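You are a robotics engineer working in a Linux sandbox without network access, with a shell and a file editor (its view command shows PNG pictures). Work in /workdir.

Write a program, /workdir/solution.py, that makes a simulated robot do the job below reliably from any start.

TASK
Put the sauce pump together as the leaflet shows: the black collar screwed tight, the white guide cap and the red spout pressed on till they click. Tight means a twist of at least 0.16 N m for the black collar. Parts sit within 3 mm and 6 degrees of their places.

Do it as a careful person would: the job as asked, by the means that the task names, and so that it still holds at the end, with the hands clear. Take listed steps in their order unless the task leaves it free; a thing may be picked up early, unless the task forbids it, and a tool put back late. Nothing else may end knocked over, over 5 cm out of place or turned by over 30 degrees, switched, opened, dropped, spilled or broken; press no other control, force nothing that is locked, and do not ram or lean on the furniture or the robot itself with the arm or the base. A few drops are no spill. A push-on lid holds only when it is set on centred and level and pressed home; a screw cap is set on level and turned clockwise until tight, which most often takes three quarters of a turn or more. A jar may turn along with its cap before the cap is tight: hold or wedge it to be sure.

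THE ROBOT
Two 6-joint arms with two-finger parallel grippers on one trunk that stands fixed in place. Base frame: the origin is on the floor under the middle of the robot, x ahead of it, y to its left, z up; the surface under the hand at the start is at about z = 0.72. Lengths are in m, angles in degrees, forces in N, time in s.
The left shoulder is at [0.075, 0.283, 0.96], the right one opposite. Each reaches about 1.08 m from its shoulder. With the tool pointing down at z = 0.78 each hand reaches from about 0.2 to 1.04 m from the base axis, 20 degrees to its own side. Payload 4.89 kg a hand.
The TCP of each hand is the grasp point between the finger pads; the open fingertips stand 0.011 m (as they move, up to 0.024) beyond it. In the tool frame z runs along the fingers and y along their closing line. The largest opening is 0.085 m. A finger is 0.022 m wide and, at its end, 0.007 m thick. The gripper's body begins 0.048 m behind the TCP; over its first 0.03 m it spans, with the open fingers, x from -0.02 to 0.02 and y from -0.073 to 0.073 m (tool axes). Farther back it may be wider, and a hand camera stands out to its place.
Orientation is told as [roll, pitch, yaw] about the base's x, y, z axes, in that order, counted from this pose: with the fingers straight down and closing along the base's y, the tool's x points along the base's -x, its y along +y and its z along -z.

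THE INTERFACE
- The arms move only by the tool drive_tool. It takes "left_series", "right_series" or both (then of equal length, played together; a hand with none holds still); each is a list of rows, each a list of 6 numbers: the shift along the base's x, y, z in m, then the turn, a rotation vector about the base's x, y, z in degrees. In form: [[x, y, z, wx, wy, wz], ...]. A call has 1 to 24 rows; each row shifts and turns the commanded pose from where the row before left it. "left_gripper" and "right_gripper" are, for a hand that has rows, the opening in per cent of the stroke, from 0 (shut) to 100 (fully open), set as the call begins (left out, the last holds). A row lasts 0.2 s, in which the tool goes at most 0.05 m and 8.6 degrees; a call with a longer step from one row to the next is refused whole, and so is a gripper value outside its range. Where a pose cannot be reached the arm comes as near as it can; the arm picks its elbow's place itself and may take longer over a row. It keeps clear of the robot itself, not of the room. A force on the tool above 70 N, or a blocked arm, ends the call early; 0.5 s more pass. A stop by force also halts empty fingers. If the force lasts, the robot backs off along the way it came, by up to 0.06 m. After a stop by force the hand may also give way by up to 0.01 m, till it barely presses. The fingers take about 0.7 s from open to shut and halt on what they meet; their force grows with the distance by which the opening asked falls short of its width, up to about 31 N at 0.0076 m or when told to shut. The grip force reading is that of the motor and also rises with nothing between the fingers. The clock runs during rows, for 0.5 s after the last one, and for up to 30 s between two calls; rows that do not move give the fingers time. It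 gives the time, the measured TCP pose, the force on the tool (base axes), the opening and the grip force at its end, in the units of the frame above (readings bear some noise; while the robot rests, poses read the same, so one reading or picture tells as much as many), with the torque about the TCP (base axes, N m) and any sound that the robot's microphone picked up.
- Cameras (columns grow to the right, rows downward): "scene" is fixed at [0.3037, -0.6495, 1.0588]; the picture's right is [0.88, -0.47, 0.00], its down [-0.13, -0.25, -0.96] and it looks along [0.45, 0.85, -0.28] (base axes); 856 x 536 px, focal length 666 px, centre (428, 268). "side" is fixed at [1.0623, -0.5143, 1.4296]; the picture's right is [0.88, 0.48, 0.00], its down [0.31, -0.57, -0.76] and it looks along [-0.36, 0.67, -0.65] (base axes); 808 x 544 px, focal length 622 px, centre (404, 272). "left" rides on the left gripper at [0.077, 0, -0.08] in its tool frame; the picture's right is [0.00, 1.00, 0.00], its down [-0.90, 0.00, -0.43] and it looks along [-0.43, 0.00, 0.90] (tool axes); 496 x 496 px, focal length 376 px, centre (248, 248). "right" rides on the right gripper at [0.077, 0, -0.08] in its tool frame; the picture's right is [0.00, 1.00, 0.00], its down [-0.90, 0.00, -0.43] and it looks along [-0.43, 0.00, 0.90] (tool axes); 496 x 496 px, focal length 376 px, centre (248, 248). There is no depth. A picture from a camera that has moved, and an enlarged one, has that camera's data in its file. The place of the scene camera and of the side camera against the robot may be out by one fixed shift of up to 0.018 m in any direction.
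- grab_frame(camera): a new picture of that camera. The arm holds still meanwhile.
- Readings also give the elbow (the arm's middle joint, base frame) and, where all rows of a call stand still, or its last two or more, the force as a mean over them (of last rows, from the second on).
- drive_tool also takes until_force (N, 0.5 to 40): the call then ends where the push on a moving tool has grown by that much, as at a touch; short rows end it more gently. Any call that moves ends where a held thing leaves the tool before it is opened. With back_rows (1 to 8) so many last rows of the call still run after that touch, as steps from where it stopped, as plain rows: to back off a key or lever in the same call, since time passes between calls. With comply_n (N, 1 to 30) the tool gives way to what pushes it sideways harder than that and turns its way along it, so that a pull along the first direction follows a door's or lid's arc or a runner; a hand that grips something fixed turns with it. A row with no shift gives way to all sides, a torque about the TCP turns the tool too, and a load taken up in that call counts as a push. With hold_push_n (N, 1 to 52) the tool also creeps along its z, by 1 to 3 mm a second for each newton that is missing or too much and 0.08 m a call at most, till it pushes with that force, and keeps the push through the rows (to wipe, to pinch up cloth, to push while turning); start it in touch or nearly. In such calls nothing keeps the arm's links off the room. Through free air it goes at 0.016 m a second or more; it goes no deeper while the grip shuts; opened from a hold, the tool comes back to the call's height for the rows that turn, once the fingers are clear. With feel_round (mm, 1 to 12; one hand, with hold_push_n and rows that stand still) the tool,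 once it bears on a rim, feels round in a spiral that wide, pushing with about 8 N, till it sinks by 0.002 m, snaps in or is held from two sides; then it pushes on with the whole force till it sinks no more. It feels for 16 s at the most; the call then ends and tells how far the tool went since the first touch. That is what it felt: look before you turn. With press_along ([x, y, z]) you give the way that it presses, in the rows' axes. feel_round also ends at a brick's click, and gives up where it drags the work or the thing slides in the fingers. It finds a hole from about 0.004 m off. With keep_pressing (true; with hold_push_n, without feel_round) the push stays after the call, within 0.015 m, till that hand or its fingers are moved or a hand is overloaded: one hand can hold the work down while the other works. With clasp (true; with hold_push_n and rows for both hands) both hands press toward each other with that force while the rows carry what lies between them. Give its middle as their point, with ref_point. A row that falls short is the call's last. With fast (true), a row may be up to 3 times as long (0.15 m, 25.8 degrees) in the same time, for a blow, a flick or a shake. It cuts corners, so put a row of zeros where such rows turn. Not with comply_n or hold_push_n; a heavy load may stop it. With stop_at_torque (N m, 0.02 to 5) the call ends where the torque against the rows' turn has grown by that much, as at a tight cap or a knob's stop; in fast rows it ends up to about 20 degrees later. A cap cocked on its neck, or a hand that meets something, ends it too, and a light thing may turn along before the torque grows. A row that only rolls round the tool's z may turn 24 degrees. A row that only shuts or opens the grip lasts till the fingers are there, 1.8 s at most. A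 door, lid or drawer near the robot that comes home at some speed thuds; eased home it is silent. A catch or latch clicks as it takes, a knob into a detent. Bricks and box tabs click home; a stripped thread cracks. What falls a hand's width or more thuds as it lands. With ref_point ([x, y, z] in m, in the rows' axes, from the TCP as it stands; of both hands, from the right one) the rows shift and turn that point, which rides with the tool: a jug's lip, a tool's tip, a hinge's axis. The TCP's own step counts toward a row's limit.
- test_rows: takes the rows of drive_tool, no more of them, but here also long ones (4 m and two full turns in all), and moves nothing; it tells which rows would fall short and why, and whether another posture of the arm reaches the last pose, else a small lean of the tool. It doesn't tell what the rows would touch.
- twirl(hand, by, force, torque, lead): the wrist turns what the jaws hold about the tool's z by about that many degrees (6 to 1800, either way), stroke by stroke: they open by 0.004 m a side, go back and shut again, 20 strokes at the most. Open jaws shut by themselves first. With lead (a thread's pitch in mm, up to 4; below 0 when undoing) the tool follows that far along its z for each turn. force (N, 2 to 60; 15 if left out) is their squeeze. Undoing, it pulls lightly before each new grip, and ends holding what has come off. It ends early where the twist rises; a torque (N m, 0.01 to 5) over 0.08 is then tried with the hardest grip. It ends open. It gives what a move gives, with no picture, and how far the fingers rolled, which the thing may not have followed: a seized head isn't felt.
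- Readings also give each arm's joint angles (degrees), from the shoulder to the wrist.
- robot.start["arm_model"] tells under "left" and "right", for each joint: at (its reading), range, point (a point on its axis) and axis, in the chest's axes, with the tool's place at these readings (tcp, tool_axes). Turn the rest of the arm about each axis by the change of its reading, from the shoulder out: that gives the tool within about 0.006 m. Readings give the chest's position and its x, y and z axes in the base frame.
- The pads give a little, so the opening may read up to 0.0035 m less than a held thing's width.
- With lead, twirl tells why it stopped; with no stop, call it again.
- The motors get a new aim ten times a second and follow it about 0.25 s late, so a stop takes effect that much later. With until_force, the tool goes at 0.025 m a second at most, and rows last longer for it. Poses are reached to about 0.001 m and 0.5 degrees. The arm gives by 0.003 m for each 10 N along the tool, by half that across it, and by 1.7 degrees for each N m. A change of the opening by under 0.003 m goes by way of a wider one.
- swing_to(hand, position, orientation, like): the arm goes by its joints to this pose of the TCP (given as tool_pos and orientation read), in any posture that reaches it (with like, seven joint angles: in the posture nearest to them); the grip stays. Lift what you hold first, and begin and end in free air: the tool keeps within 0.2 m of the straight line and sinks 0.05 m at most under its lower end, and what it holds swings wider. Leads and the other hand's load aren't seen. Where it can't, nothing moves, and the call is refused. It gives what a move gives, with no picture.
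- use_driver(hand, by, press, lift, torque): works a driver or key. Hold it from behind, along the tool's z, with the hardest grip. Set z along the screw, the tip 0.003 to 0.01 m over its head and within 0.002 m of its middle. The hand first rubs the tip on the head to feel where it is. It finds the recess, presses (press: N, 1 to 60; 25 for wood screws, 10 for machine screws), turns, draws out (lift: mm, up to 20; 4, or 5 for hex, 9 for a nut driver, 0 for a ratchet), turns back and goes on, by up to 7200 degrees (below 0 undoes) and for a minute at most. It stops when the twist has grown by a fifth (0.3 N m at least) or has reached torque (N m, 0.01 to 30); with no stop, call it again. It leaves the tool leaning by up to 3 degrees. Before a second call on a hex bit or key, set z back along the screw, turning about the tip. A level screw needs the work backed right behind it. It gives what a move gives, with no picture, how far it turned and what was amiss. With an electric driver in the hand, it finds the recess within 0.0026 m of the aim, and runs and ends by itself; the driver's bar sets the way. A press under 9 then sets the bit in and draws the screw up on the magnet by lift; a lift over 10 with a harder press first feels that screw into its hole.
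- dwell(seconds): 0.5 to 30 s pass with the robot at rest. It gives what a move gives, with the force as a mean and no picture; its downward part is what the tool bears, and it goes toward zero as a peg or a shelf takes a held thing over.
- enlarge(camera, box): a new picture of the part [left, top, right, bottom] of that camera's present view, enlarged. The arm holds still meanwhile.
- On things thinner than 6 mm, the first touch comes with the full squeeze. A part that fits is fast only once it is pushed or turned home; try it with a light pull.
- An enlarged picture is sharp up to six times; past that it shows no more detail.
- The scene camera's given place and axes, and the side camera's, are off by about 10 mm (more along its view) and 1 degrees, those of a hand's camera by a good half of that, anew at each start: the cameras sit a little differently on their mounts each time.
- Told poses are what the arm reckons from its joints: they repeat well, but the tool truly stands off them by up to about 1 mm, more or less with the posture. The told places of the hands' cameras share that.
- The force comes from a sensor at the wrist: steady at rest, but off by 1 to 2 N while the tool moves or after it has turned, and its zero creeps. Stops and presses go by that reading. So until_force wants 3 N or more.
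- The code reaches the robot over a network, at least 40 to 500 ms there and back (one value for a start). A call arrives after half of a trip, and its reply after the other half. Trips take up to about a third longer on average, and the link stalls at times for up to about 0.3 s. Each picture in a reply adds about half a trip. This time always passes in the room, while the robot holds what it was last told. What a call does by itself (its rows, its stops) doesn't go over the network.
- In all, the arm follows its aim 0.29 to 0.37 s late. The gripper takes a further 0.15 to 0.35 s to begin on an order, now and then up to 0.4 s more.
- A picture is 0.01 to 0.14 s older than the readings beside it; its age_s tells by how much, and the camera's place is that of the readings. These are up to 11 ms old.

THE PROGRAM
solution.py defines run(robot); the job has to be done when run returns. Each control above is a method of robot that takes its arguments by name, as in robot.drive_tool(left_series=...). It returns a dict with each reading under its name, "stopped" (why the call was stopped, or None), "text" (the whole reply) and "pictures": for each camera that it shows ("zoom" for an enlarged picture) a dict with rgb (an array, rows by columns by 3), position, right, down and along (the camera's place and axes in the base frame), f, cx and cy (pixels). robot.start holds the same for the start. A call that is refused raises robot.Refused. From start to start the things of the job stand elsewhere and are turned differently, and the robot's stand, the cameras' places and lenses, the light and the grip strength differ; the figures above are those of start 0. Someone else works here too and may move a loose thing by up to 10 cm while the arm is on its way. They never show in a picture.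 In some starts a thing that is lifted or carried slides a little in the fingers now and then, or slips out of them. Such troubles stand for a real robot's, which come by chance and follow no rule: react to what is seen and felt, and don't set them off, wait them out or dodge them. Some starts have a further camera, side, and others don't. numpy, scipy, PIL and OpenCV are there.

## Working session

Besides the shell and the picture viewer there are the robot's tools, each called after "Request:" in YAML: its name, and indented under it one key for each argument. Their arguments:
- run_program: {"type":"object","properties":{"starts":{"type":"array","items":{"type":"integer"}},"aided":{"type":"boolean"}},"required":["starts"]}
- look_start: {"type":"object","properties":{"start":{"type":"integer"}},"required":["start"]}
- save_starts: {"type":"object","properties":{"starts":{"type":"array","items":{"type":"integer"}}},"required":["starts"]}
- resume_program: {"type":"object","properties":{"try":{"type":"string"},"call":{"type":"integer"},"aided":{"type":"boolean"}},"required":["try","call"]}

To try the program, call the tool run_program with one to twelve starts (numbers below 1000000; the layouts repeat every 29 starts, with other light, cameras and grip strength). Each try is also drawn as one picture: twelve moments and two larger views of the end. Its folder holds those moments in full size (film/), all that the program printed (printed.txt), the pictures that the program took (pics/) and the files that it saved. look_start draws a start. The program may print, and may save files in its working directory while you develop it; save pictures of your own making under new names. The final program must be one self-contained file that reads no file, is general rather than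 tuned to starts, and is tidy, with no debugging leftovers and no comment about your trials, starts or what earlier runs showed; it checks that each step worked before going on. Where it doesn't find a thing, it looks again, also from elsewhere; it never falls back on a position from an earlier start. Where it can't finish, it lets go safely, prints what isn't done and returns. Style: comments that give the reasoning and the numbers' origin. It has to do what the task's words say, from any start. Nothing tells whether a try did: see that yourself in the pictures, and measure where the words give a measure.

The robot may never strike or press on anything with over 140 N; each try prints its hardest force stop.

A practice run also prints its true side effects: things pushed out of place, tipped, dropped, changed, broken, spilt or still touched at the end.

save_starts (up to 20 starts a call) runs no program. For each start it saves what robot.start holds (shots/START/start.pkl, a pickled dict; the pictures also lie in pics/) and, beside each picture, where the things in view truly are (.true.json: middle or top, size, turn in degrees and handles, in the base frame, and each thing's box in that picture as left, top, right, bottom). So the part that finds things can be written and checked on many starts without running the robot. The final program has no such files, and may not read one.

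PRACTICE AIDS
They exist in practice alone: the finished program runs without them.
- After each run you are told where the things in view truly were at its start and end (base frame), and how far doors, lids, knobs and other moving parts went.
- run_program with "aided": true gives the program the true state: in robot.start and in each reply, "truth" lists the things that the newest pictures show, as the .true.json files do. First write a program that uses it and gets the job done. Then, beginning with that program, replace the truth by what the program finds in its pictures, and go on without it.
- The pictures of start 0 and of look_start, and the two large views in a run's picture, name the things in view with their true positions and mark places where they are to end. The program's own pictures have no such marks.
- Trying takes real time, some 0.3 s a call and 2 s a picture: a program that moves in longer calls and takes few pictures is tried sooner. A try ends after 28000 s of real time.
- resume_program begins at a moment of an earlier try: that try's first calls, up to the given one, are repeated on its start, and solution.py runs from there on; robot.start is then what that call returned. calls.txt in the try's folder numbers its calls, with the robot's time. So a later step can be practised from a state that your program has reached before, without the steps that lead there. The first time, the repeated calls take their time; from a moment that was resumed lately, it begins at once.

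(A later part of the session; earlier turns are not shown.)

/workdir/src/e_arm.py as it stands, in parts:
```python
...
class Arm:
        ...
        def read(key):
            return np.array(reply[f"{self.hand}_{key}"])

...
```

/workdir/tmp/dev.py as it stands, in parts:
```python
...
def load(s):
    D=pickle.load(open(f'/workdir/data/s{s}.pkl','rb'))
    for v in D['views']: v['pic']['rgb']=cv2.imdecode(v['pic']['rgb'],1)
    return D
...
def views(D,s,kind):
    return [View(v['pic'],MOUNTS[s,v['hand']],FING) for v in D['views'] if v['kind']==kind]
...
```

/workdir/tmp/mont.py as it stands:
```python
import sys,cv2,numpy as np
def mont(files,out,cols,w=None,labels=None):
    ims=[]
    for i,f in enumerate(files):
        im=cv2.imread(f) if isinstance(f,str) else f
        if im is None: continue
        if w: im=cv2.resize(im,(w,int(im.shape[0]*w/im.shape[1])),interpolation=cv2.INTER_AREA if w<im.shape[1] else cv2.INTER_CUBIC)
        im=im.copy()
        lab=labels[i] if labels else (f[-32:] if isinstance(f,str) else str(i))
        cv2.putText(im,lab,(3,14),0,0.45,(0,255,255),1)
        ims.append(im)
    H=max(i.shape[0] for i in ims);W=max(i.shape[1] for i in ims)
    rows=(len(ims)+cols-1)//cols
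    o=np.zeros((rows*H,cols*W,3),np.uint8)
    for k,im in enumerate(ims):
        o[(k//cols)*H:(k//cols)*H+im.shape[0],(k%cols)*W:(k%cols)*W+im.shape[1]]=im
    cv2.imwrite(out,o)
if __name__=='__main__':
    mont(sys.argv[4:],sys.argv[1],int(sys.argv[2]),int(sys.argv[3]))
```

```bash
cd /workdir && cat src/e_arm.py src/f_plan.py
```

```text
# ---------------------------------------------------------------- one arm

class Trouble(Exception):
    """Something did not go as it should; the step is begun again after a new look."""


def fingertip(opening):
    """How far the fingertips stand beyond the TCP: they swing on 57.5 mm links, from 11 mm to 24 mm."""
    return np.sqrt(0.0575 ** 2 - (opening / 2 - 0.0057) ** 2) - 0.0327


def fingers(opening):
    """The fingers as they stand in the hand camera's way."""
    w, tip = opening / 2, fingertip(opening)
    return Shape([Box((-x, s * (w + y0), tip - z0), (x, s * (w + y1), tip - z1)) for s in (-1, 1)
                  for x, y0, y1, z0, z1 in ((0.0095, 0.002, 0.006, 0.0015, 0.04), (0.008, 0.005, 0.013, 0.012, 0.04),
                                            (0.012, 0.003, 0.032, 0.035, 0.08))])


def hand_balls(opening, closing=None):
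    """The hand as balls (x, y, z, radius) in the tool frame, with what it sweeps in closing."""
    closing = opening if closing is None else closing
    w, tip = opening / 2, fingertip(closing)
    half = [(x, y, tip - back, 0) for x in (-0.011, -0.004, 0.004, 0.011)
            for y in (closing / 2 + 0.002, w + 0.007) for back in (0, 0.006, 0.013, 0.022, 0.034)]
    half += [(x, w + 0.002, tip, 0) for x in (-0.011, 0, 0.011)]
    for s in (-1, 1):
        half += [(s * 0.003, w + 0.008, tip - 0.018, 0.005), (s * 0.002, w + 0.009, tip - 0.03, 0.007),
                 (s * 0.01, w + 0.008, tip - 0.045, 0.008), (s * 0.004, w + 0.024, tip - 0.051, 0.01),
                 (s * 0.006, 0.051 + 0.2 * w, -0.07, 0.014)]
    half += [(0, 0.015, -0.068, 0.02), (0, 0.035, -0.08, 0.02)]
    body = [(0, 0, -0.115, 0.043), (0, 0, -0.15, 0.045), (0, 0, -0.19, 0.05), (0, 0, -0.24, 0.06),
            (0.05, 0, -0.115, 0.025), (0.08, 0, -0.09, 0.027)]
    return np.vstack([half, np.multiply(half, (1, -1, 1, 1)), body])


def placed(poses, balls):
    """Balls given in the tool frame, at each of these tool poses."""
    centres = balls[:, :3] @ np.swapaxes(poses[..., :3, :3], -1, -2) + poses[..., None, :3, 3]
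    return np.concatenate([centres, np.broadcast_to(balls[:, 3:], centres.shape[:-1] + (1,))], -1)


def straight(a, b, step=0.045):
    """Poses from a (left out) to b, a row apart: at most this step and 8 degrees."""
    row = difference(a, b)
    count = int(np.ceil(max(np.linalg.norm(row[:3]) / step, np.linalg.norm(row[3:]) / 8, 0.1)))
    return [frame(Rotation.from_rotvec(row[3:] * share, degrees=True).as_matrix() @ a[:3, :3],
                  a[:3, 3] + row[:3] * share) for share in np.arange(1, count + 1) / count]


class Arm:
    def __init__(self, robot, hand):
        self.robot, self.hand = robot, hand
        self.kinematics = Kinematics(robot.start, hand)
        self.mount = MOUNT
        self.load = None        # the name of the part in the fingers
        self.held = None        # and its pose in the tool frame
        self.note(robot.start)

    def note(self, reply):
        def read(key):
            return np.array(reply[f"{self.hand}_{key}"])

        axes = Rotation.from_euler("xyz", read("orientation"), degrees=True).as_matrix() @ TOOL_DOWN
        self.pose = frame(axes, read("tool_pos"))
        self.joints = read("joint angles")[Kinematics.JOINTS]
        self.opening, self.force, self.torque = float(read("opening")), read("ft_force"), read("torque")
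        self.reply = reply
        return reply

    def drive(self, rows, opening=None, **options):
        """Sends the rows. Tells whether a stop that the options ask for ended them; other stops are trouble."""
        if opening is not None:
            options[f"{self.hand}_gripper"] = float(np.clip(opening / 0.085, 0, 1) * 100)
        for first in range(0, len(rows), 24):
            options[f"{self.hand}_series"] = np.array(rows[first:first + 24], float).tolist()
            stopped = self.note(self.robot.drive_tool(**options))["stopped"]
            if self.load and self.opening < STEPS[self.load].width - 0.005:
                name, self.load = self.load, None
                raise Trouble(f"the {name} slipped out of the fingers")
            if stopped and "as was asked" in stopped:
                return True
            if stopped:
                raise Trouble(f"the {self.hand} hand stopped: {stopped}")
        return False

    def follow(self, poses, **options):
        return self.drive([difference(a, b) for a, b in zip([self.pose] + poses, poses)], **options)

    def move(self, goal, step=0.045, **options):
        return self.follow(straight(self.pose, goal, step), **options)

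    def touch(self, goal, force=5):
        """Goes slowly to the goal, and tells whether it met something on the way."""
        return self.move(goal, 0.005, until_force=force)

    def settle(self, goal):
        """Takes out most of the millimetre by which a move may miss its goal."""
        for _ in range(3):
            miss = difference(self.pose, goal)
            if np.linalg.norm(miss[:3]) < 0.0003 and np.linalg.norm(miss[3:]) < 0.25:
                break
            self.move(goal, 0.01)

    def open_to(self, opening):
        self.drive([np.zeros(6)], opening)

    def release(self, opening):
        self.load = None
        self.open_to(opening)

    def look(self, around=None, margin=0.012):
        """A view of the hand's camera: all of it, or enlarged around some points."""
        blockers = [(fingers(self.opening), np.eye(4))]
        if around is None:
            return View(self.robot.grab_frame(camera=self.hand)["pictures"][self.hand], self.mount, blockers)
        p = apply(inverse(self.pose @ self.mount), around)
        depth = np.maximum(p[:, 2:], 0.03)
        uv = np.clip(PICTURE / 2 + FOCAL * p[:, :2] / depth, 0, PICTURE)
        # An enlarged picture is sharp down to a sixth of the whole.
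        side = int(np.clip(np.ptp(uv, axis=0).max() + 2 * FOCAL * margin / depth.mean(), PICTURE / 6 + 1, PICTURE))
        left, top = (int(x) for x in np.clip((uv.max(0) + uv.min(0) - side) / 2, 0, PICTURE - side))
        reply = self.robot.enlarge(camera=self.hand, box=[left, top, left + side, top + side])
        return View(reply["pictures"]["zoom"], self.mount, blockers)

    def calibrate(self):
        """Finds the camera's true place on the hand from the wide open fingers; tells how sure that is."""
        half = PICTURE // 2
        self.mount, share = measure_mount([self.robot.enlarge(camera=self.hand, box=[left, half, left + half, PICTURE])
                                           ["pictures"]["zoom"] for left in (0, half)])
        return share

    def facing(self, position, lean=0, roll=0):
        """The tool pose at this position that leans away from the shoulder, with the camera rolled from that side."""
        outward = turn(UP, bearing(np.array(position) - self.kinematics.base))
        return frame(outward @ turn([0, 1, 0], -lean) @ turn(UP, roll) @ TOOL_DOWN, position)

    def joint_points(self, joints):
        """Where the shoulder, the elbow and the wrist's joints are (n by 5 by 3)."""
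        moved = self.kinematics.link_poses(joints)[:, 1:]
        return np.einsum("njab,jb->nja", moved[..., :3, :3], self.kinematics.points[1:]) + moved[..., :3, 3]

    def balls(self, poses, joints, hand):
        """The hand's balls at these tool poses, with more for the wrist and the forearm."""
        p = self.joint_points(joints)
        centres = np.stack([p[:, 2], p[:, 3], 0.25 * p[:, 1] + 0.75 * p[:, 2], 0.5 * p[:, 1] + 0.5 * p[:, 2]], 1)
        return np.concatenate([placed(poses, hand), np.dstack([centres, np.full(centres.shape[:2], 0.065)])], 1)

    def body(self, pose):
        """The arm with its tool at this pose, as a shape in the base frame for the other arm to keep clear of."""
        p = list(self.joint_points(self.kinematics.solve(pose))[0]) + [apply(pose, (0, 0, -0.01))]
        return Shape([Tube(0.08, -0.03, np.linalg.norm(b - a) + 0.03, at=frame(align(UP, b - a), a))
                      for a, b in zip(p, p[1:])] + [Tube(0.11, -0.13, -0.05, at=pose)])


# ---------------------------------------------------------------- planning

TRUNK = (Shape([Box((-0.3, -0.3, 0), (0.17, 0.3, 1.05))]), np.eye(4))
OVER_PARTS = TABLE + 0.15       # the tallest loose part, the barrel on a board, reaches 0.134
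HOVER = 0.06                    # how far back from a part the hand stands to look at it
TURNS = np.arange(0, 360, 15)


def clearance(balls, things):
    """The least gap between each set of balls (... by n by 4) and the table or the things, (shape, pose) each."""
    centres, radii = balls[..., :3], balls[..., 3]
    gaps = centres[..., 2] - TABLE - radii
    for shape, pose in things:
        near = np.linalg.norm(centres - apply(pose, shape.middle), axis=-1) - radii < shape.extent + 0.03
        if near.any():
            gaps[near] = np.minimum(gaps[near], shape.distance(apply(inverse(pose), centres[near])) - radii[near])
    return gaps.min(-1)


def load_balls(name, held):
    """A held part as balls in the tool frame."""
    shape = SHAPES[name]
    step = max(0.006, shape.extent / 8)
    points = shape.middle + lattice(step, *np.ptp(shape.corners, axis=0) / 2)
    points = np.vstack([points[shape.distance(points) < step / 2], shape.corners])
    return np.c_[apply(held, points), np.zeros(len(points))]


def route(arm, goal, things, opening):
    """Poses from where the arm is to the goal: up, across by its joints, and down, clear of the things."""
    kinematics = arm.kinematics
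    hand = hand_balls(max(opening, arm.opening), min(opening, arm.opening))
    if arm.load:
        hand = np.vstack([hand, load_balls(arm.load, arm.held)])

    def lowest(poses):
        balls = placed(poses, hand)
        return (balls[..., 2] - balls[..., 3]).min(-1)

    def raised(pose, level):
        # Out at the end of its reach the arm has to draw in as it rises.
        inward = unit((kinematics.base - pose[:3, 3]) * [1, 1, 0])
        pose = shifted(pose, UP * max(0, level - lowest(pose)))
        options = np.array([shifted(pose, inward * way) for way in np.arange(0, 0.25, 0.01)])
        return options[np.argmax(kinematics.margin(kinematics.solve(options)) > 2)]

    def is_clear(path):
        poses = np.array([arm.pose] + [p for a, b in zip([arm.pose] + path, path) for p in straight(a, b, 0.012)])
        joints = kinematics.solve(poses)
        if kinematics.margin(joints[1:]).min() < 0 or np.abs(np.diff(joints, axis=0)).max() > 30:
            return False
        gaps = clearance(arm.balls(poses, joints, hand), things)
        # 15 mm of room on the way; near its ends no more can be had than the ends themselves have.
        wanted = [gaps[end] - 0.002 + 0.05 * np.linalg.norm(poses[:, :3, 3] - poses[end, :3, 3], axis=1) for end in (0, -1)]
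        return bool(np.all(gaps > np.minimum(0.015, np.minimum(*wanted))))

    row = difference(arm.pose, goal)
    if np.linalg.norm(row[:2]) < 0.03 and np.linalg.norm(row[3:]) < 20 and is_clear(straight(arm.pose, goal)):
        return straight(arm.pose, goal)
    for level in OVER_PARTS + np.arange(0, 0.3, 0.03):
        a, b = raised(arm.pose, level), raised(goal, level)
        ends = kinematics.solve([a, b])
        if np.isfinite(ends).all():
            fine = kinematics.forward(np.linspace(ends[0], ends[1], 200))
            rows = np.array([difference(p, q) for p, q in zip(fine, fine[1:])])
            used = np.cumsum(np.maximum(np.linalg.norm(rows[:, :3], axis=1) / 0.04, np.linalg.norm(rows[:, 3:], axis=1) / 7.2))
            across = list(fine[1:-1][np.diff(np.floor(used)) > 0])
            stations = [arm.pose, a] + across + [b, goal]
            path = [pose for p, q in zip(stations, stations[1:]) for pose in straight(p, q)]
            if lowest(fine).min() > OVER_PARTS - 0.01 and is_clear(path):
                return path
    raise Trouble(f"the {arm.hand} arm has no free way")


def holds(name):
    """The ways to hold a part, best first: a cost, whether it serves for fitting, and the part's pose in the tool."""
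    step, found = STEPS[name], []
    for height in step.grips:
        for lean in (0, -15, 15, -30, 30, -45, 45, -60, 60, -90, 90):
            for depth in (0.014, 0.01, 0.0075, 0.0055, 0.004):
                # A leaning hand reaches a low part only with the lower corner of its pads.
                aside = np.sign(lean) * 1.5 * max(0, 0.0075 - depth)
                contact = frame(turn([0, 1, 0], lean) @ TOOL_DOWN, (aside, 0, fingertip(step.width) - depth))
                found.append((abs(lean) / 15 + 150 * (0.014 - depth), height == step.grips[0] and abs(lean) <= step.lean,
                              contact @ frame(origin=-UP * height)))
    return sorted(found, key=lambda hold: hold[0])


def spun(pose, degrees):
    """The pose turned about its own z by each of these angles."""
    return np.array([pose @ frame(turn(UP, angle)) for angle in degrees])


def rate(arm, tools, shifts, hand, things):
    """The cost of each tool pose, infinite if it cannot be had, and its joints.

    shifts (n by k by 3) lead from the poses to others on the way there, which have to be free too."""
    poses = np.repeat(tools[:, None], shifts.shape[1] + 1, 1)
    poses[:, 1:, :3, 3] += shifts
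    joints = arm.kinematics.solve(poses).reshape(len(tools), -1, 6)
    margin = arm.kinematics.margin(joints.reshape(-1, 6)).reshape(len(tools), -1).min(1)
    costs, able = np.full(len(tools), np.inf), margin > 3
    if able.any():
        balls = arm.balls(poses[able].reshape(-1, 4, 4), joints[able].reshape(-1, 6), hand)
        gaps = clearance(balls, things).reshape(able.sum(), -1)
        # The fingertips may end just over the surface; on the way there, 6 mm all round is ample.
        crowding = 600 * np.maximum(0.006 - gaps[:, 1:].min(1), 0)
        costs[able] = np.where(gaps.min(1) > 0.0012, crowding + np.maximum(20 - margin[able], 0) / 10, np.inf)
    return costs, np.nan_to_num(joints[:, 0])


def rate_picks(arm, name, tools, pose, spare, things):
    """Rates tool poses for gripping a part, coming along the fingers with them this much wider than it."""
    width = STEPS[name].width
    hand = hand_balls(width + spare, width)
    shifts = -tools[:, None, :3, 2] * np.array([0.004, 0.015, 0.035, HOVER, 0])[:, None]
    shifts[:, -1] = UP * 0.02
    costs, joints = rate(arm, tools, shifts, hand, things)
    costs[clearance(placed(tools, hand), [(SHAPES[name], pose)]) < 0.0008] = np.inf
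    return costs, joints


def rate_places(arm, name, tools, rise, things):
    """Rates tool poses for letting go of a part, coming straight down from this far above."""
    width = STEPS[name].width
    shifts = np.tile(np.outer([0.004, 0.02, rise / 2, rise], UP), (len(tools), 1, 1))
    return rate(arm, tools, shifts, hand_balls(width + 0.01, width), things)


def effort(a, b):
    """The cost of going from one set of joints to another."""
    return np.abs(a - b).max(-1) / 240
```

```bash
cd /workdir && cat src/g_scene.py src/h_job.py
```

```text
# ---------------------------------------------------------------- finding things

CELL = 0.004
CELLS = np.stack(np.meshgrid(np.arange(0.25, 1.3, CELL), np.arange(-0.55, 0.8, CELL), indexing="ij"), -1)


def paint(chart, points, value):
    """Fills the outline of these points, as seen from above, on a chart of the table."""
    cells = np.round((points[:, :2] - CELLS[0, 0]) / CELL).astype(np.int32)
    cv2.fillConvexPoly(chart, cv2.convexHull(np.ascontiguousarray(cells[:, ::-1])), value)


def height_map(things):
    """A chart of how high the things reach over the table."""
    tops = np.zeros(CELLS.shape[:2], np.float32)
    solids = [apply(pose, solid.corners()) for shape, pose in things for solid in shape.solids]
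    for corners in sorted(solids, key=lambda corners: corners[:, 2].max()):
        paint(tops, corners, float(corners[:, 2].max() - TABLE))
    return tops


def refit(name, pose, views, freedom, span, others):
    shape = SHAPES[name]
    shifts = lattice(span / 6, span, span)
    start = shifted(pose, shifts[np.argmax(match_shifts(shape, pose, shifts, views, span / 6, others))])
    return fit_pose(shape, start, views, freedom, 0.0012, others, pose)


# ---------------------------------------------------------------- the job

LOOK = 0.055        # a part is halted this far over its mate, so that the camera sees both
STAGING = 3.0       # the cost of setting a part down on the way, to grip it anew
PARK = {"left": (0.42, 0.42, 1.1), "right": (0.42, -0.42, 1.1)}


class Plan(NamedTuple):
    cost: float
    arm: Arm
    tool: np.ndarray
    opening: float
    direct: bool


def back_off(tool, way):
    return tool @ frame(origin=(0, 0, -way))


class Job:
    def __init__(self, robot):
        self.robot = robot
        self.arms = [Arm(robot, "left"), Arm(robot, "right")]
        self.poses = {}         # where each thing is, but for the one in a hand
        self.fitted = []

    # -------- moving about

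    def things(self, *without):
        return [(SHAPES[name], pose) for name, pose in self.poses.items() if name not in without]

    def other(self, arm):
        return self.arms[arm is self.arms[0]]

    def obstacles(self, arm, *without):
        """What an arm has to keep clear of while the other one is parked."""
        other = self.other(arm)
        return self.things(*without) + [TRUNK, (other.body(other.facing(PARK[other.hand])), np.eye(4))]

    def go(self, arm, goal, opening=None):
        things = self.things() + [TRUNK, (self.other(arm).body(self.other(arm).pose), np.eye(4))]
        arm.follow(route(arm, goal, things, arm.opening if opening is None else opening), opening=opening)
        if np.linalg.norm(difference(arm.pose, goal)[:3]) > 0.005:
            raise Trouble(f"the {arm.hand} hand fell short of its goal")

    def park(self, arm):
        if np.linalg.norm(arm.pose[:3, 3] - PARK[arm.hand]) > 0.01:
            self.go(arm, arm.facing(PARK[arm.hand]))

    def travel(self, arm, goal, opening=None):
        self.park(self.other(arm))
        self.go(arm, goal, opening)

    # -------- choosing grips and places

    def home(self, name):
        step = STEPS[name]
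        return self.poses["pot"] @ frame(origin=(step.across, 0, step.home))

    def spots(self, name):
        """Level places with room around them, well within the left arm's reach, to set a part down on."""
        tops = height_map(self.things(name))
        radius = min(np.ptp(SHAPES[name].corners[:, 1]) / 2, 0.05)
        size = int(2 * (radius + 0.012) / CELL) + 1
        level = ndimage.maximum_filter(tops, size) == ndimage.minimum_filter(tops, size)
        room = ndimage.distance_transform_edt(tops < 0.009) * CELL - radius
        # The table is known to be there between the things that stand on it.
        table = np.zeros(tops.shape, np.uint8)
        paint(table, np.vstack([apply(self.poses[n], SHAPES[n].corners) for n in ("pot", "parts board", "lid board")
                                if n in self.poses]), 1)
        fit = level & (room > 0.025) & (ndimage.distance_transform_edt(table) * CELL > radius + 0.02)
        places = np.c_[CELLS[fit], TABLE + tops[fit]]
        reach = np.linalg.norm((places - self.arms[0].kinematics.base)[:, :2], axis=1)
        way = np.linalg.norm(places - self.poses["pot"][:3, 3], axis=1) + np.linalg.norm(places - self.poses[name][:3, 3], axis=1)
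        scores = np.minimum(room[fit], 0.07) - np.maximum(np.abs(reach - 0.62) - 0.2, 0) - 0.03 * way
        return [frame(origin=places[k]) for k in best_apart(scores, places, 0.08, 5)]

    def plan(self, name):
        """The cheapest way to pick a part up so that it can be fitted, or else be set down upright."""
        step, pose = STEPS[name], self.poses[name]
        spins = bearing(pose[2, :3]) + TURNS        # the first of them has the fingers close level
        alike = (TURNS[:, None] - TURNS) % (step.period or 15) == 0
        spots, best = self.spots(name), None
        choices = [(cost + STAGING * (not direct), direct, held, arm) for cost, fits, held in holds(name)
                   for direct in {fits, False} for arm in self.arms]
        things = {arm: self.obstacles(arm, name) for arm in self.arms}
        for cost, direct, held, arm in sorted(choices, key=lambda choice: choice[0]):
            if best and cost >= best.cost - 0.5:
                break
            tools = spun(pose, spins) @ inverse(held)
            wide, joints = rate_picks(arm, name, tools, pose, 0.016, things[arm])
            picks = np.minimum(wide, rate_picks(arm, name, tools, pose, 0.008, things[arm])[0] + 1.5)
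            if not np.isfinite(picks).any():
                continue
            for target in [self.home(name)] if direct else spots:
                rise = step.entry - step.home + LOOK if direct else HOVER
                places, ends = rate_places(arm, name, spun(target, spins) @ inverse(held), rise, things[arm])
                onward = np.where(alike | (not direct), places + effort(joints[:, None], ends), np.inf).min(1)
                total = cost + picks + effort(arm.joints, joints) + onward
                k = np.argmin(total)
                if np.isfinite(total[k]):
                    if not best or total[k] < best.cost:
                        best = Plan(total[k], arm, tools[k], step.width + (0.016 if picks[k] == wide[k] else 0.008), direct)
                    break
        if not best:
            raise Trouble(f"no hand can get at the {name}")
        return best

    def choose_place(self, arm, targets, period, rise):
        """Of these poses for the held part, turned by any multiple of the period, the one that suits the arm best."""
        for target in targets:
            poses = spun(target, np.arange(0, 360, period))
            costs, joints = rate_places(arm, arm.load, poses @ inverse(arm.held), rise, self.obstacles(arm))
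            if np.isfinite(costs).any():
                return poses[np.argmin(costs + effort(arm.joints, joints))]
        raise Trouble(f"the {arm.hand} hand cannot put the {arm.load} down")

    # -------- measuring

    def measure(self, arm, name, pose, freedom, span, around=None):
        """The pose of a thing as an enlarged picture shows it, and the share of its edges that bear it out."""
        shape = SHAPES[name]
        others = self.things(name) + ([(SHAPES[arm.load], arm.pose @ arm.held)] if arm.load not in (None, name) else [])
        view = arm.look(apply(pose, shape.corners) if around is None else around, span + 0.006)
        return refit(name, pose, [view], freedom, span, others)

    def measure_load(self, arm):
        pose, share = self.measure(arm, arm.load, arm.pose @ arm.held, [0.003, 0.003, 0.002, 4, 4, 2], 0.004)
        arm.held = inverse(arm.pose) @ pose

    # -------- handling

    def pick(self, name):
        plan = self.plan(name)
        for _ in range(4):
            arm = plan.arm
            self.travel(arm, back_off(plan.tool, HOVER), plan.opening)
            self.poses[name], share = self.measure(arm, name, self.poses[name], [0.004, 0.004, 0.001, 2, 2, 3], 0.005)
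            plan = self.plan(name)
            row = difference(arm.pose, back_off(plan.tool, HOVER))
            if plan.arm is arm and np.linalg.norm(row[:3]) < 0.02 and np.linalg.norm(row[3:]) < 25:
                break
        else:
            raise Trouble(f"found no steady grip for the {name}")
        arm.move(back_off(plan.tool, 0.045), opening=plan.opening)
        if arm.touch(plan.tool):
            arm.move(back_off(arm.pose, HOVER))
            raise Trouble(f"the fingers met something on their way to the {name}")
        arm.settle(plan.tool)
        width = STEPS[name].width
        arm.open_to(width - 0.008)
        if abs(arm.opening - width) > 0.004:
            arm.open_to(plan.opening)
            arm.move(back_off(arm.pose, HOVER))
            raise Trouble(f"the fingers missed the {name}")
        arm.load, arm.held = name, inverse(arm.pose) @ self.poses.pop(name)
        arm.held[:3, 3] -= [0, apply(arm.held, UP * STEPS[name].grips[0])[1], 0]
        arm.move(shifted(arm.pose, UP * 0.02), 0.007)
        return arm, plan.direct

    def let_go(self, arm):
        name = arm.load
        self.poses[name] = arm.pose @ arm.held
        arm.release(STEPS[name].width + 0.01)
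        arm.move(shifted(arm.pose, UP * HOVER), 0.015)

    def set_down(self, arm, spots):
        pose = self.choose_place(arm, spots, 15, HOVER)
        self.travel(arm, shifted(pose, UP * 0.03) @ inverse(arm.held))
        self.measure_load(arm)
        arm.move(shifted(pose, UP * 0.012) @ inverse(arm.held))
        arm.touch(shifted(pose, -UP * 0.004) @ inverse(arm.held), 3)
        self.let_go(arm)

    def fetch(self, name):
        for _ in range(3):
            spots = self.spots(name)
            arm, direct = self.pick(name)
            if direct:
                return arm
            self.set_down(arm, spots)
        raise Trouble(f"the {name} cannot be held the right way")

    def offer(self, arm):
        """Brings the held part to just over its mate; returns its pose at home."""
        name = arm.load
        step = STEPS[name]
        over = step.entry - step.home
        pose = self.choose_place(arm, [self.home(name)], step.period or 15, over + LOOK)
        self.travel(arm, shifted(pose, UP * (over + LOOK)) @ inverse(arm.held))
        spin = inverse(self.home(name)) @ pose
        mate = step.mate
        tilt = 3 if mate == "piston" else 0.1
        around = None if mate in ("pot", "lid") else apply(self.poses[mate], SHAPES[mate].corners) * [1, 1, 0] + UP * np.maximum(apply(self.poses[mate], SHAPES[mate].corners)[:, 2:], TABLE + 0.13)
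        self.poses[mate], share = self.measure(arm, mate, self.poses[mate], [0.003, 0.003, 0.003 if mate == "piston" else 0.0005, tilt, tilt, 2], 0.004, around)
        self.measure_load(arm)
        pose = self.home(name) @ spin
        if mate != "pot":
            pose[:2, 3] = apply(self.poses[mate], UP * SHAPES[mate].corners[:, 2].max())[:2]
        above = shifted(pose, UP * (over + 0.005)) @ inverse(arm.held)
        arm.move(above, 0.02)
        arm.settle(above)
        return pose
```

```bash
cd /workdir && cat tmp/dev.py tmp/devkit.py tmp/build.py tmp/c2.py tmp/tp.py
```

```text
import glob,pickle,sys,time
for f in sorted(glob.glob('/workdir/src/*.py')): exec(compile(open(f).read(),f,'exec'))
sys.path.insert(0,'/workdir/tmp')
from mont import mont
np.set_printoptions(precision=2,suppress=True,linewidth=170)
def load(s):
    D=pickle.load(open(f'/workdir/data/s{s}.pkl','rb'))
    for v in D['views']: v['pic']['rgb']=cv2.imdecode(v['pic']['rgb'],1)
    return D
def draw(view,things,up=1,pix=4,others=()):
    im=cv2.resize(np.ascontiguousarray(view.rgb[...,::-1]),None,fx=up,fy=up,interpolation=cv2.INTER_CUBIC)
    for shape,pose in things:
        p,n=view.outline(shape,pose,pix,[o for o in others if o[0] is not shape])
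        for u in view.project(apply(pose,p)):
            cv2.circle(im,tuple(int(round((x*up-0.5)*16)) for x in u),12,(255,0,255),-1,cv2.LINE_AA,4)
    return im
def fit_dims(make,P,free,inst,sig=0.001,reach=0.001,rounds=3,verbose=True):
    """inst: list of dict(views,pose,freedom,expected,others)"""
    P=dict(P);P0=dict(P)
    for it in range(rounds):
        sh=make(P);shs=[make({**P,k:P[k]+1e-7}) for k in free]
        H=np.eye(len(free))/sig**2;g=np.array([P0[k]-P[k] for k in free])/sig**2;shares=[]
        for I in inst:
            I['pose'],I['share']=fit_pose(sh,I['pose'],I['views'],I['freedom'],reach,I.get('others',()),I['expected']);pose=I['pose'];shares.append(I['share'])
            J=[];r=[];w=[]
            for v in I['views']:
                pitch=4/v.scale(apply(pose,sh.middle));eye=apply(inverse(pose),v.eye)
                p,t=sh.edges(eye,pitch);pp=[s.edges(eye,pitch)[0] for s in shs]
                if any(len(x)!=len(p) for x in pp) or not len(p): continue
                uv=v.project(apply(pose,p));n=unit(v.project(apply(pose,p+1e-4*t))-uv)[:,::-1]*[1,-1]
                ok=v.sees(apply(pose,p),I.get('others',()));px=max(1.8,reach*(0.8 if it<rounds-1 else .4)*v.scale(apply(pose,sh.middle)))
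                o,c=v.find_edges(uv,n,px)
                J.append(np.c_[np.array([np.sum((v.project(apply(pose,x))-uv)*n,1)/1e-7 for x in pp]).T,np.array([np.sum((v.project(apply(nudged(pose,s),p))-uv)*n,1)/1e-6 for s in np.eye(6)*1e-6]).T]);r.append(o);w.append(c*ok/(1+(o/px*1.5)**2)**2/9)
            if not J: continue
            J,r,w=np.vstack(J),np.concatenate(r),np.concatenate(w);k=len(free)
            A=J.T@(J*w[:,None]);b=J.T@(r*w);st=1/np.maximum(np.r_[I['freedom'][:3],np.radians(I['freedom'][3:])],1e-7)**2
            gap=inverse(pose)@I['expected'];A[k:,k:]+=np.diag(st);b[k:]+=st*np.r_[gap[:3,3],Rotation.from_matrix(gap[:3,:3]).as_rotvec()]
            S=A[:k,k:]@np.linalg.inv(A[k:,k:]);H+=A[:k,:k]-S@A[k:,:k];g+=b[:k]-S@b[k:]
        d=np.linalg.solve(H,g)
        for k,x in zip(free,d): P[k]+=x
        if verbose and it in(0,rounds-2,rounds-1): print(it,{k:round(P[k]*1000,2) for k in free},'share %.2f min %.2f'%(np.median(shares),min(shares)))
    return P
import os
if os.path.exists('/workdir/data/mounts.pkl'): MOUNTS=pickle.load(open('/workdir/data/mounts.pkl','rb'))
FING=[(Shape([Box((-.013,s*.042,-.06),(.013,s*.07,.0115)) for s in(-1,1)]),np.eye(4))]
def views(D,s,kind):
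    return [View(v['pic'],MOUNTS[s,v['hand']],FING) for v in D['views'] if v['kind']==kind]
_draw0=draw
exec(open('/workdir/tmp/devkit.py').read().split('_refit=refit')[0]);draw=_draw0
import json
def runview(path,mount,opening=None):
    j=json.load(open(path[:-4]+'.json'));j['rgb']=cv2.imread(path)[...,::-1].copy()
    return View(j,mount,[(fingers(opening),np.eye(4))] if opening else [])

# ======== development only
import pickle,time
np.set_printoptions(precision=2,suppress=True,linewidth=200)
NAMES={'sauce pot':'pot','square pot lid':'lid','pump barrel':'barrel','drip cup':'cup','valve ball':'ball','return spring':'spring','blue piston':'piston','yellow portion ring':'ring','black collar':'collar','white guide cap':'cap','red spout':'spout','pump parts board':'parts board','pot lid board':'lid board','leaflet':'leaflet'}
def truth_pose(t):
    n=NAMES[t['name']]
    R=turn(UP,t['yaw']-(90 if n in('pot','spout') else 0));off={'pot':(.04,0,0),'spout':(.049,0,0),'leaflet':(0,.0965,0)}.get(n,(0,0,0))
    return frame(R,np.r_[t['centre'][:2],t['foot_top_z'][0]]-R@off)
def draw(view,things,others=(),up=1):
    im=cv2.resize(np.ascontiguousarray(view.rgb[...,::-1]),None,fx=up,fy=up,interpolation=cv2.INTER_CUBIC)
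    for shape,pose in things:
        p,n=view.outline(shape,pose,6/up,[o for o in others if o[0] is not shape])
        for u in view.project(apply(pose,p)): cv2.circle(im,tuple(int(round((x*up-0.5)*16)) for x in u),12,(255,0,255),-1,cv2.LINE_AA,4)
    return im
class Logged:
    def __init__(s,robot): s.robot=robot;s.start=robot.start;s.Refused=robot.Refused;s.n=0;s.verbose=False;s.t=0
    def __getattr__(s,k):
        f=getattr(s.robot,k)
        def call(**a):
            r=f(**a);s.n+=1;s.t=r.get('t',s.t)
            if k in('drive_tool','twirl','dwell'):
                h='right' if 'right_series' in a or a.get('hand')=='right' else 'left'
                extra={x:y for x,y in r.items() if not x.startswith(('left_','right_','chest','left joints','right joints')) and x not in('t','text','truth','pictures') and not x.startswith('stopped in') and y}
                if s.verbose or extra: print('  #%d t%.0f %s'%(s.n,r['t'],k),h[0],r[h+'_tool_pos'],'F',r.get(h+'_mean force',r[h+'_ft_force']),'T',r[h+'_torque'],'o',r[h+'_opening'],{x:(y[:y.find(';')][-60:] if x=='stopped' and 'was asked' in y else y) for x,y in extra.items()})
            return r
        return call
_refit=refit;COUNT=[0]
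def refit(name,pose,views,freedom,span,others):
    p,share=_refit(name,pose,views,freedom,span,others);COUNT[0]+=1
    print('fit %d %s share %.2f moved'%(COUNT[0],name,share),difference(pose,p)*[1e3,1e3,1e3,1,1,1],'at',(p[:3,3]*1000).round(1))
    cv2.imwrite('f%03d_%s.jpg'%(COUNT[0],name),draw(views[0],[(SHAPES[name],p)],others))
    return p,share
def save(job,tag):
    pickle.dump(dict(model=MODEL,mounts=[a.mount for a in job.arms],poses=job.poses,loads=[(a.load,a.held) for a in job.arms],fitted=job.fitted),open(tag+'.pkl','wb'));print('== saved',tag,'after call',job.robot.n)
def restore(robot,n):
    global MODEL
    MODEL=STATE['model'];robot=Logged(robot);robot.n=n
    robot.start={**MODEL,**robot.start}
    if 'right_tool_pos' not in robot.start or 'left_tool_pos' not in robot.start: robot.start={**MODEL,**robot.dwell(seconds=.5)}
    job=Job(robot);job.poses=STATE['poses'];job.fitted=STATE.get('fitted',[])
    for a,m,(l,h) in zip(job.arms,STATE['mounts'],STATE['loads']): a.mount,a.load,a.held=m,l,h
    return robot,job
import sys,glob,base64
s=''.join(open(f).read() for f in sorted(glob.glob('/workdir/src/*.py')))
if len(sys.argv)>1:
    s+=open('/workdir/tmp/devkit.py').read()
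    if len(sys.argv)>2: s+='\nimport base64\nSTATE=pickle.loads(base64.b64decode(%r))\n'%base64.b64encode(open(sys.argv[2],'rb').read()).decode()
    s+=open(sys.argv[1]).read()
open('/workdir/solution.py','w').write(s);compile(s,'solution.py','exec')
exec(open('tmp/dev.py').read())
def shades(view):
    logs=np.log(cv2.GaussianBlur(view.rgb.astype(np.float32),(0,0),.8)+8)
    return np.dstack([logs[...,0]-logs[...,1],logs[...,2]-logs[...,1],logs[...,1]])
def colours(sh,green):
    a,b,L=np.moveaxis(sh-green+[-.35,-.16,0],-1,0)
    ramp=lambda x,lo,hi:np.clip((x-lo)/(hi-lo),0,1)
    grey=ramp(np.hypot(a-.01,b+.02),.2,.1)
    return dict(red=ramp(a,.35,.55),yellow=ramp(-b,.45,.6)*ramp(a,.5,.4),blue=ramp(b-a,.35,.5),green=ramp(np.hypot(a+.35,b+.16),.22,.12),wood=ramp(np.hypot(a-.16,b+.3),.17,.1),dark=grey*ramp(L,-.15,-.45),pale=grey*ramp(L,-.45,-.15))
COL=dict(red=(0,0,255),yellow=(0,255,255),blue=(255,80,0),green=(0,160,0),wood=(40,100,150),dark=(160,0,160),pale=(255,255,255))
ims=[]
for s,ks in ((1,(2,3,6)),(13,(3,5,8)),(14,(1,3,7)),(7,(2,4,9))):
    D=load(s);V=views(D,s,'survey');S=[shades(v) for v in V]
    for k in ks:
        px=np.vstack([x.reshape(-1,3) for x in S[k%2::2]]);g=np.median(px[(px[:,0]<-.2)&(px[:,1]<0)],0)
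        c=colours(S[k],g);ims.append(V[k].rgb[...,::-1]);ims.append(np.clip(sum(c[n][...,None]*COL[n] for n in c),0,255).astype(np.uint8))
mont(ims,'tmp/m1.png',6,300)
exec(open('/workdir/solution.py').read())
class R: pass
r=R();r.start=pickle.load(open('/workdir/shots/0/start.pkl','rb'))
job=Job(r);D=pickle.load(open('/workdir/data/s0.pkl','rb'))
job.poses={NAMES[n]:truth_pose(t) for n,t in D['truth'].items() if n in NAMES}
for n in STEPS:
    t=time.time();p=job.plan(n);t1=time.time();h=inverse(p.tool)@job.poses[n]
    path=route(p.arm,back_off(p.tool,HOVER),job.obstacles(p.arm),p.opening)
    print(n,'%.2f'%p.cost,p.arm.hand,p.direct,'lean %.0f'%angle_between(-p.tool[:3,2],job.poses[n][:3,2]),p.tool[:3,3]*1000,p.opening,len(path),'%.2fs %.2fs'%(t1-t,time.time()-t1))
    job.poses[n]=job.home(n)
```

```bash
cd /workdir && cat tmp/collect.py tmp/mont.py tmp/exp2.py tmp/exp3.py; cat > tmp/v2.py <<'E'
exec(open('tmp/dev.py').read())
s=int(sys.argv[1]);D=load(s);V=views(D,s,'survey')
mont([v.rgb[...,::-1] for v in V],'tmp/m1.png',5,390)
for n,t in D['truth'].items(): print(n,t)
E
python3 tmp/v2.py 14
```

```text
import pickle
def hand_pose(kin,position,lean,roll):
    az=bearing(np.array(position)-kin.base)
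    return frame(turn(UP,az)@turn([0,1,0],-lean)@turn(UP,roll)@TOOL_DOWN,position)
S={'left':[((0.52,0.36,1.12),-10,35),((0.66,0.16,1.10),0,15),((0.80,0.42,1.10),-5,0),((0.94,0.46,1.08),35,-150),((0.92,0.16,1.08),35,150)],
   'right':[((0.40,0.0,1.12),-15,-40),((0.50,-0.22,1.10),-10,-25),((0.78,-0.18,1.10),0,-15),((0.70,-0.08,1.10),15,150),((0.90,-0.25,1.08),30,-150)]}
def run(robot):
    K={h:Kinematics(robot.start,h) for h in('left','right')}
    truth={t['name']:t for t in robot.start['truth']}
    out=[];seen={}
    def keep(h,kind,r,p):
        for t in p.get('truth',[]): truth.setdefault(t['name'],t)
        pic=dict(list(p['pictures'].values())[0])
        pic['rgb']=cv2.imencode('.png',pic['rgb'])[1]
        out.append(dict(hand=h,kind=kind,pic=pic,pos=r[h+'_tool_pos'],ori=r[h+'_orientation'],opening=r[h+'_opening'],q=r[h+'_joint angles']))
        return pic
    for i in range(5):
        for h in S:
            T=hand_pose(K[h],*S[h][i]);q=K[h].solve(T)[0]
            try:
                robot.swing_to(hand=h,position=T[:3,3].tolist(),orientation=Rotation.from_matrix(T[:3,:3]@TOOL_DOWN).as_euler('xyz',degrees=True).tolist(),like=[float(x) for x in np.insert(q,2,0)])
            except robot.Refused as e: print(h,i,e)
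        r=robot.dwell(seconds=0.5)
        for h in S:
            pic=keep(h,'survey',r,robot.grab_frame(camera=h))
            for n,t in truth.items():
                if 'size' not in t or 'board' in n or n=='leaflet' or seen.get((n,h),0)>=2: continue
                c=np.array([pic['right'],pic['down'],pic['along']])@(np.array(t['centre'])-pic['position'])
                u,v=248+376*c[:2]/c[2]; w=max(42,376*(max(t['size'])*0.6+0.025)/c[2])
                m=376*max(t['size'])*0.5/c[2]+8
                if m<u<496-m and m<v<496-m and (v<315-m or abs(u-248)<135-m):
                    u,v=np.clip([u,v],w,496-w)
                    keep(h,n,r,robot.enlarge(camera=h,box=[int(u-w),int(v-w),int(u-w)+int(2*w),int(v-w)+int(2*w)]))
                    seen[n,h]=seen.get((n,h),0)+1
        if i==2:
            for g,boxes in ((100,([0,248,248,496],[248,248,496,496])),(30,([124,248,372,496],))):
                if g<100: r=robot.drive_tool(left_series=[[0]*6]*4,right_series=[[0]*6]*4,left_gripper=g,right_gripper=g)
                for h in S:
                    for b in boxes: keep(h,'fingers',r,robot.enlarge(camera=h,box=b))
            robot.drive_tool(left_series=[[0]*6]*2,right_series=[[0]*6]*2,left_gripper=100,right_gripper=100)
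    pickle.dump(dict(views=out,truth=truth),open('data.pkl','wb'))
import sys,cv2,numpy as np
def mont(files,out,cols,w=None,labels=None):
    ims=[]
    for i,f in enumerate(files):
        im=cv2.imread(f) if isinstance(f,str) else f
        if im is None: continue
        if w: im=cv2.resize(im,(w,int(im.shape[0]*w/im.shape[1])),interpolation=cv2.INTER_AREA if w<im.shape[1] else cv2.INTER_CUBIC)
        im=im.copy()
        lab=labels[i] if labels else (f[-32:] if isinstance(f,str) else str(i))
        cv2.putText(im,lab,(3,14),0,0.45,(0,255,255),1)
        ims.append(im)
    H=max(i.shape[0] for i in ims);W=max(i.shape[1] for i in ims)
    rows=(len(ims)+cols-1)//cols
    o=np.zeros((rows*H,cols*W,3),np.uint8)
    for k,im in enumerate(ims):
        o[(k//cols)*H:(k//cols)*H+im.shape[0],(k%cols)*W:(k%cols)*W+im.shape[1]]=im
    cv2.imwrite(out,o)
if __name__=='__main__':
    mont(sys.argv[4:],sys.argv[1],int(sys.argv[2]),int(sys.argv[3]))
_refit=refit;COUNT=[0]
def refit(name,pose,views,freedom,span,others):
    p,share=_refit(name,pose,views,freedom,span,others);COUNT[0]+=1
    print('fit %d %s share %.2f moved'%(COUNT[0],name,share),difference(pose,p)*[1e3,1e3,1e3,1,1,1],'at',(p[:3,3]*1000).round(1))
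    cv2.imwrite('f%03d_%s.jpg'%(COUNT[0],name),draw(views[0],[(SHAPES[name],p)],others))
    return p,share
def save(job,tag):
    pickle.dump(dict(model=MODEL,mounts=[a.mount for a in job.arms],poses=job.poses,loads=[(a.load,a.held) for a in job.arms]),open(tag+'.pkl','wb'));print('== saved',tag,'after call',job.robot.n)
def seat(job,arm,pose,force=5,extra=.004):
    name=arm.load
    hit=arm.touch(shifted(pose,-UP*extra)@inverse(arm.held),force)
    print(name,'hit',hit,'z',round((arm.pose@arm.held)[2,3]-job.poses['pot'][2,3],4))
def run(robot):
    global MODEL
    MODEL={k:robot.start[k] for k in('arm_model','chest axes','chest position')}
    robot=Logged(robot);job=Job(robot)
    job.poses={NAMES[t['name']]:truth_pose(t) for t in robot.start['truth'] if t['name'] in NAMES}
    job.poses['leaflet']=truth_pose({'name': 'leaflet', 'centre': [1.12, 0.223, 0.853], 'yaw': -94.0, 'foot_top_z': [0.72, 0.985]})
    for a in job.arms: print(a.calibrate())
    for name in('lid','barrel'):
        arm=job.fetch(name);pose=job.offer(arm);seat(job,arm,pose);job.let_go(arm)
    arm=job.fetch('collar');pose=job.offer(arm);robot.verbose=True;seat(job,arm,pose,extra=.012);robot.dwell(seconds=.5);robot.grab_frame(camera='left')
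    save(job,'collar')
    r=robot.twirl(hand='left',by=720,force=25,torque=0.25,lead=2);print(r['text']);arm.note(r);robot.grab_frame(camera='left')
def seat(job,arm,pose,force=5,extra=.004):
    name=arm.load
    hit=arm.touch(shifted(pose,-UP*extra)@inverse(arm.held),force)
    print(name,'hit',hit,'z',round((arm.pose@arm.held)[2,3]-job.poses['pot'][2,3],4))
def run(robot):
    robot,job=restore(robot,181)
    for name in ('ring','cup'):
        arm=job.fetch(name);pose=job.offer(arm);seat(job,arm,pose);job.let_go(arm)
        job.poses[name]=job.measure(arm,name,job.poses[name],[.001,.001,.003,1,1,1],.002)[0];save(job,name)
    arm=job.fetch('spout');pose=job.offer(arm);save(job,'spout')
    robot.verbose=True
    seat(job,arm,pose,4,extra=.01)
    for f in (6,9,12,16,22,30):
        seat(job,arm,pose,f,extra=.02)
        if arm.reply.get('heard'): break
    seat(job,arm,pose,25,extra=.02);robot.dwell(seconds=.5)
    print('pull',arm.touch(shifted(arm.pose,UP*.006),4));robot.dwell(seconds=.5)
    job.measure_load(arm)
    job.let_go(arm);robot.verbose=False
    job.poses['spout']=job.measure(arm,'spout',job.poses['spout'],[.001,.001,.003,1,1,1],.002)[0];save(job,'end');job.park(arm)
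sauce pot {'name': 'sauce pot', 'centre': [0.787, 0.083, 0.772], 'size': [0.144, 0.216, 0.105], 'yaw': 67.0, 'tilt': 0, 'foot_top_z': [0.72, 0.825]}
square pot lid {'name': 'square pot lid', 'centre': [0.891, 0.445, 0.742], 'size': [0.124, 0.124, 0.029], 'yaw': -44.0, 'tilt': 0, 'foot_top_z': [0.728, 0.757]}
pump barrel {'name': 'pump barrel', 'centre': [0.618, 0.155, 0.783], 'size': [0.041, 0.041, 0.126], 'yaw': 166.0, 'tilt': 0, 'foot_top_z': [0.72, 0.846]}
drip cup {'name': 'drip cup', 'centre': [0.968, 0.293, 0.743], 'size': [0.051, 0.051, 0.03], 'yaw': -134.0, 'tilt': 0, 'foot_top_z': [0.728, 0.758]}
valve ball {'name': 'valve ball', 'centre': [0.41, 0.054, 0.736], 'size': [0.016, 0.016, 0.016], 'yaw': -77.0, 'tilt': 0, 'foot_top_z': [0.728, 0.744]}
return spring {'name': 'return spring', 'centre': [0.439, -0.153, 0.731], 'size': [0.024, 0.023, 0.085], 'yaw': 137.0, 'tilt': 90, 'foot_top_z': [0.716, 0.746]}
blue piston {'name': 'blue piston', 'centre': [0.741, -0.003, 0.733], 'size': [0.025, 0.025, 0.083], 'yaw': -65.0, 'tilt': 89, 'foot_top_z': [0.718, 0.748]}
yellow portion ring {'name': 'yellow portion ring', 'centre': [0.554, -0.189, 0.735], 'size': [0.024, 0.023, 0.014], 'yaw': -134.0, 'tilt': 0, 'foot_top_z': [0.728, 0.742]}
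black collar {'name': 'black collar', 'centre': [0.38, -0.032, 0.735], 'size': [0.054, 0.054, 0.018], 'yaw': -42.0, 'tilt': 14, 'foot_top_z': [0.72, 0.751]}
white guide cap {'name': 'white guide cap', 'centre': [0.734, -0.084, 0.726], 'size': [0.039, 0.039, 0.013], 'yaw': 57.0, 'tilt': 0, 'foot_top_z': [0.72, 0.733]}
red spout {'name': 'red spout', 'centre': [0.529, 0.023, 0.741], 'size': [0.038, 0.136, 0.027], 'yaw': 95.0, 'tilt': 0, 'foot_top_z': [0.728, 0.755]}
pump parts board {'name': 'pump parts board', 'centre': [0.541, -0.025, 0.734], 'size': [0.22, 0.3, 0.028], 'yaw': -135.0, 'tilt': 0, 'foot_top_z': [0.72, 0.748]}
pot lid board {'name': 'pot lid board', 'centre': [0.925, 0.331, 0.736], 'size': [0.2, 0.3, 0.033], 'yaw': -129.0, 'tilt': 0, 'foot_top_z': [0.72, 0.753]}
leaflet {'name': 'leaflet', 'centre': [0.972, -0.116, 0.853], 'size': [0.42, 0.193, 0.265], 'yaw': -137.0, 'tilt': 0, 'foot_top_z': [0.72, 0.985]}
```

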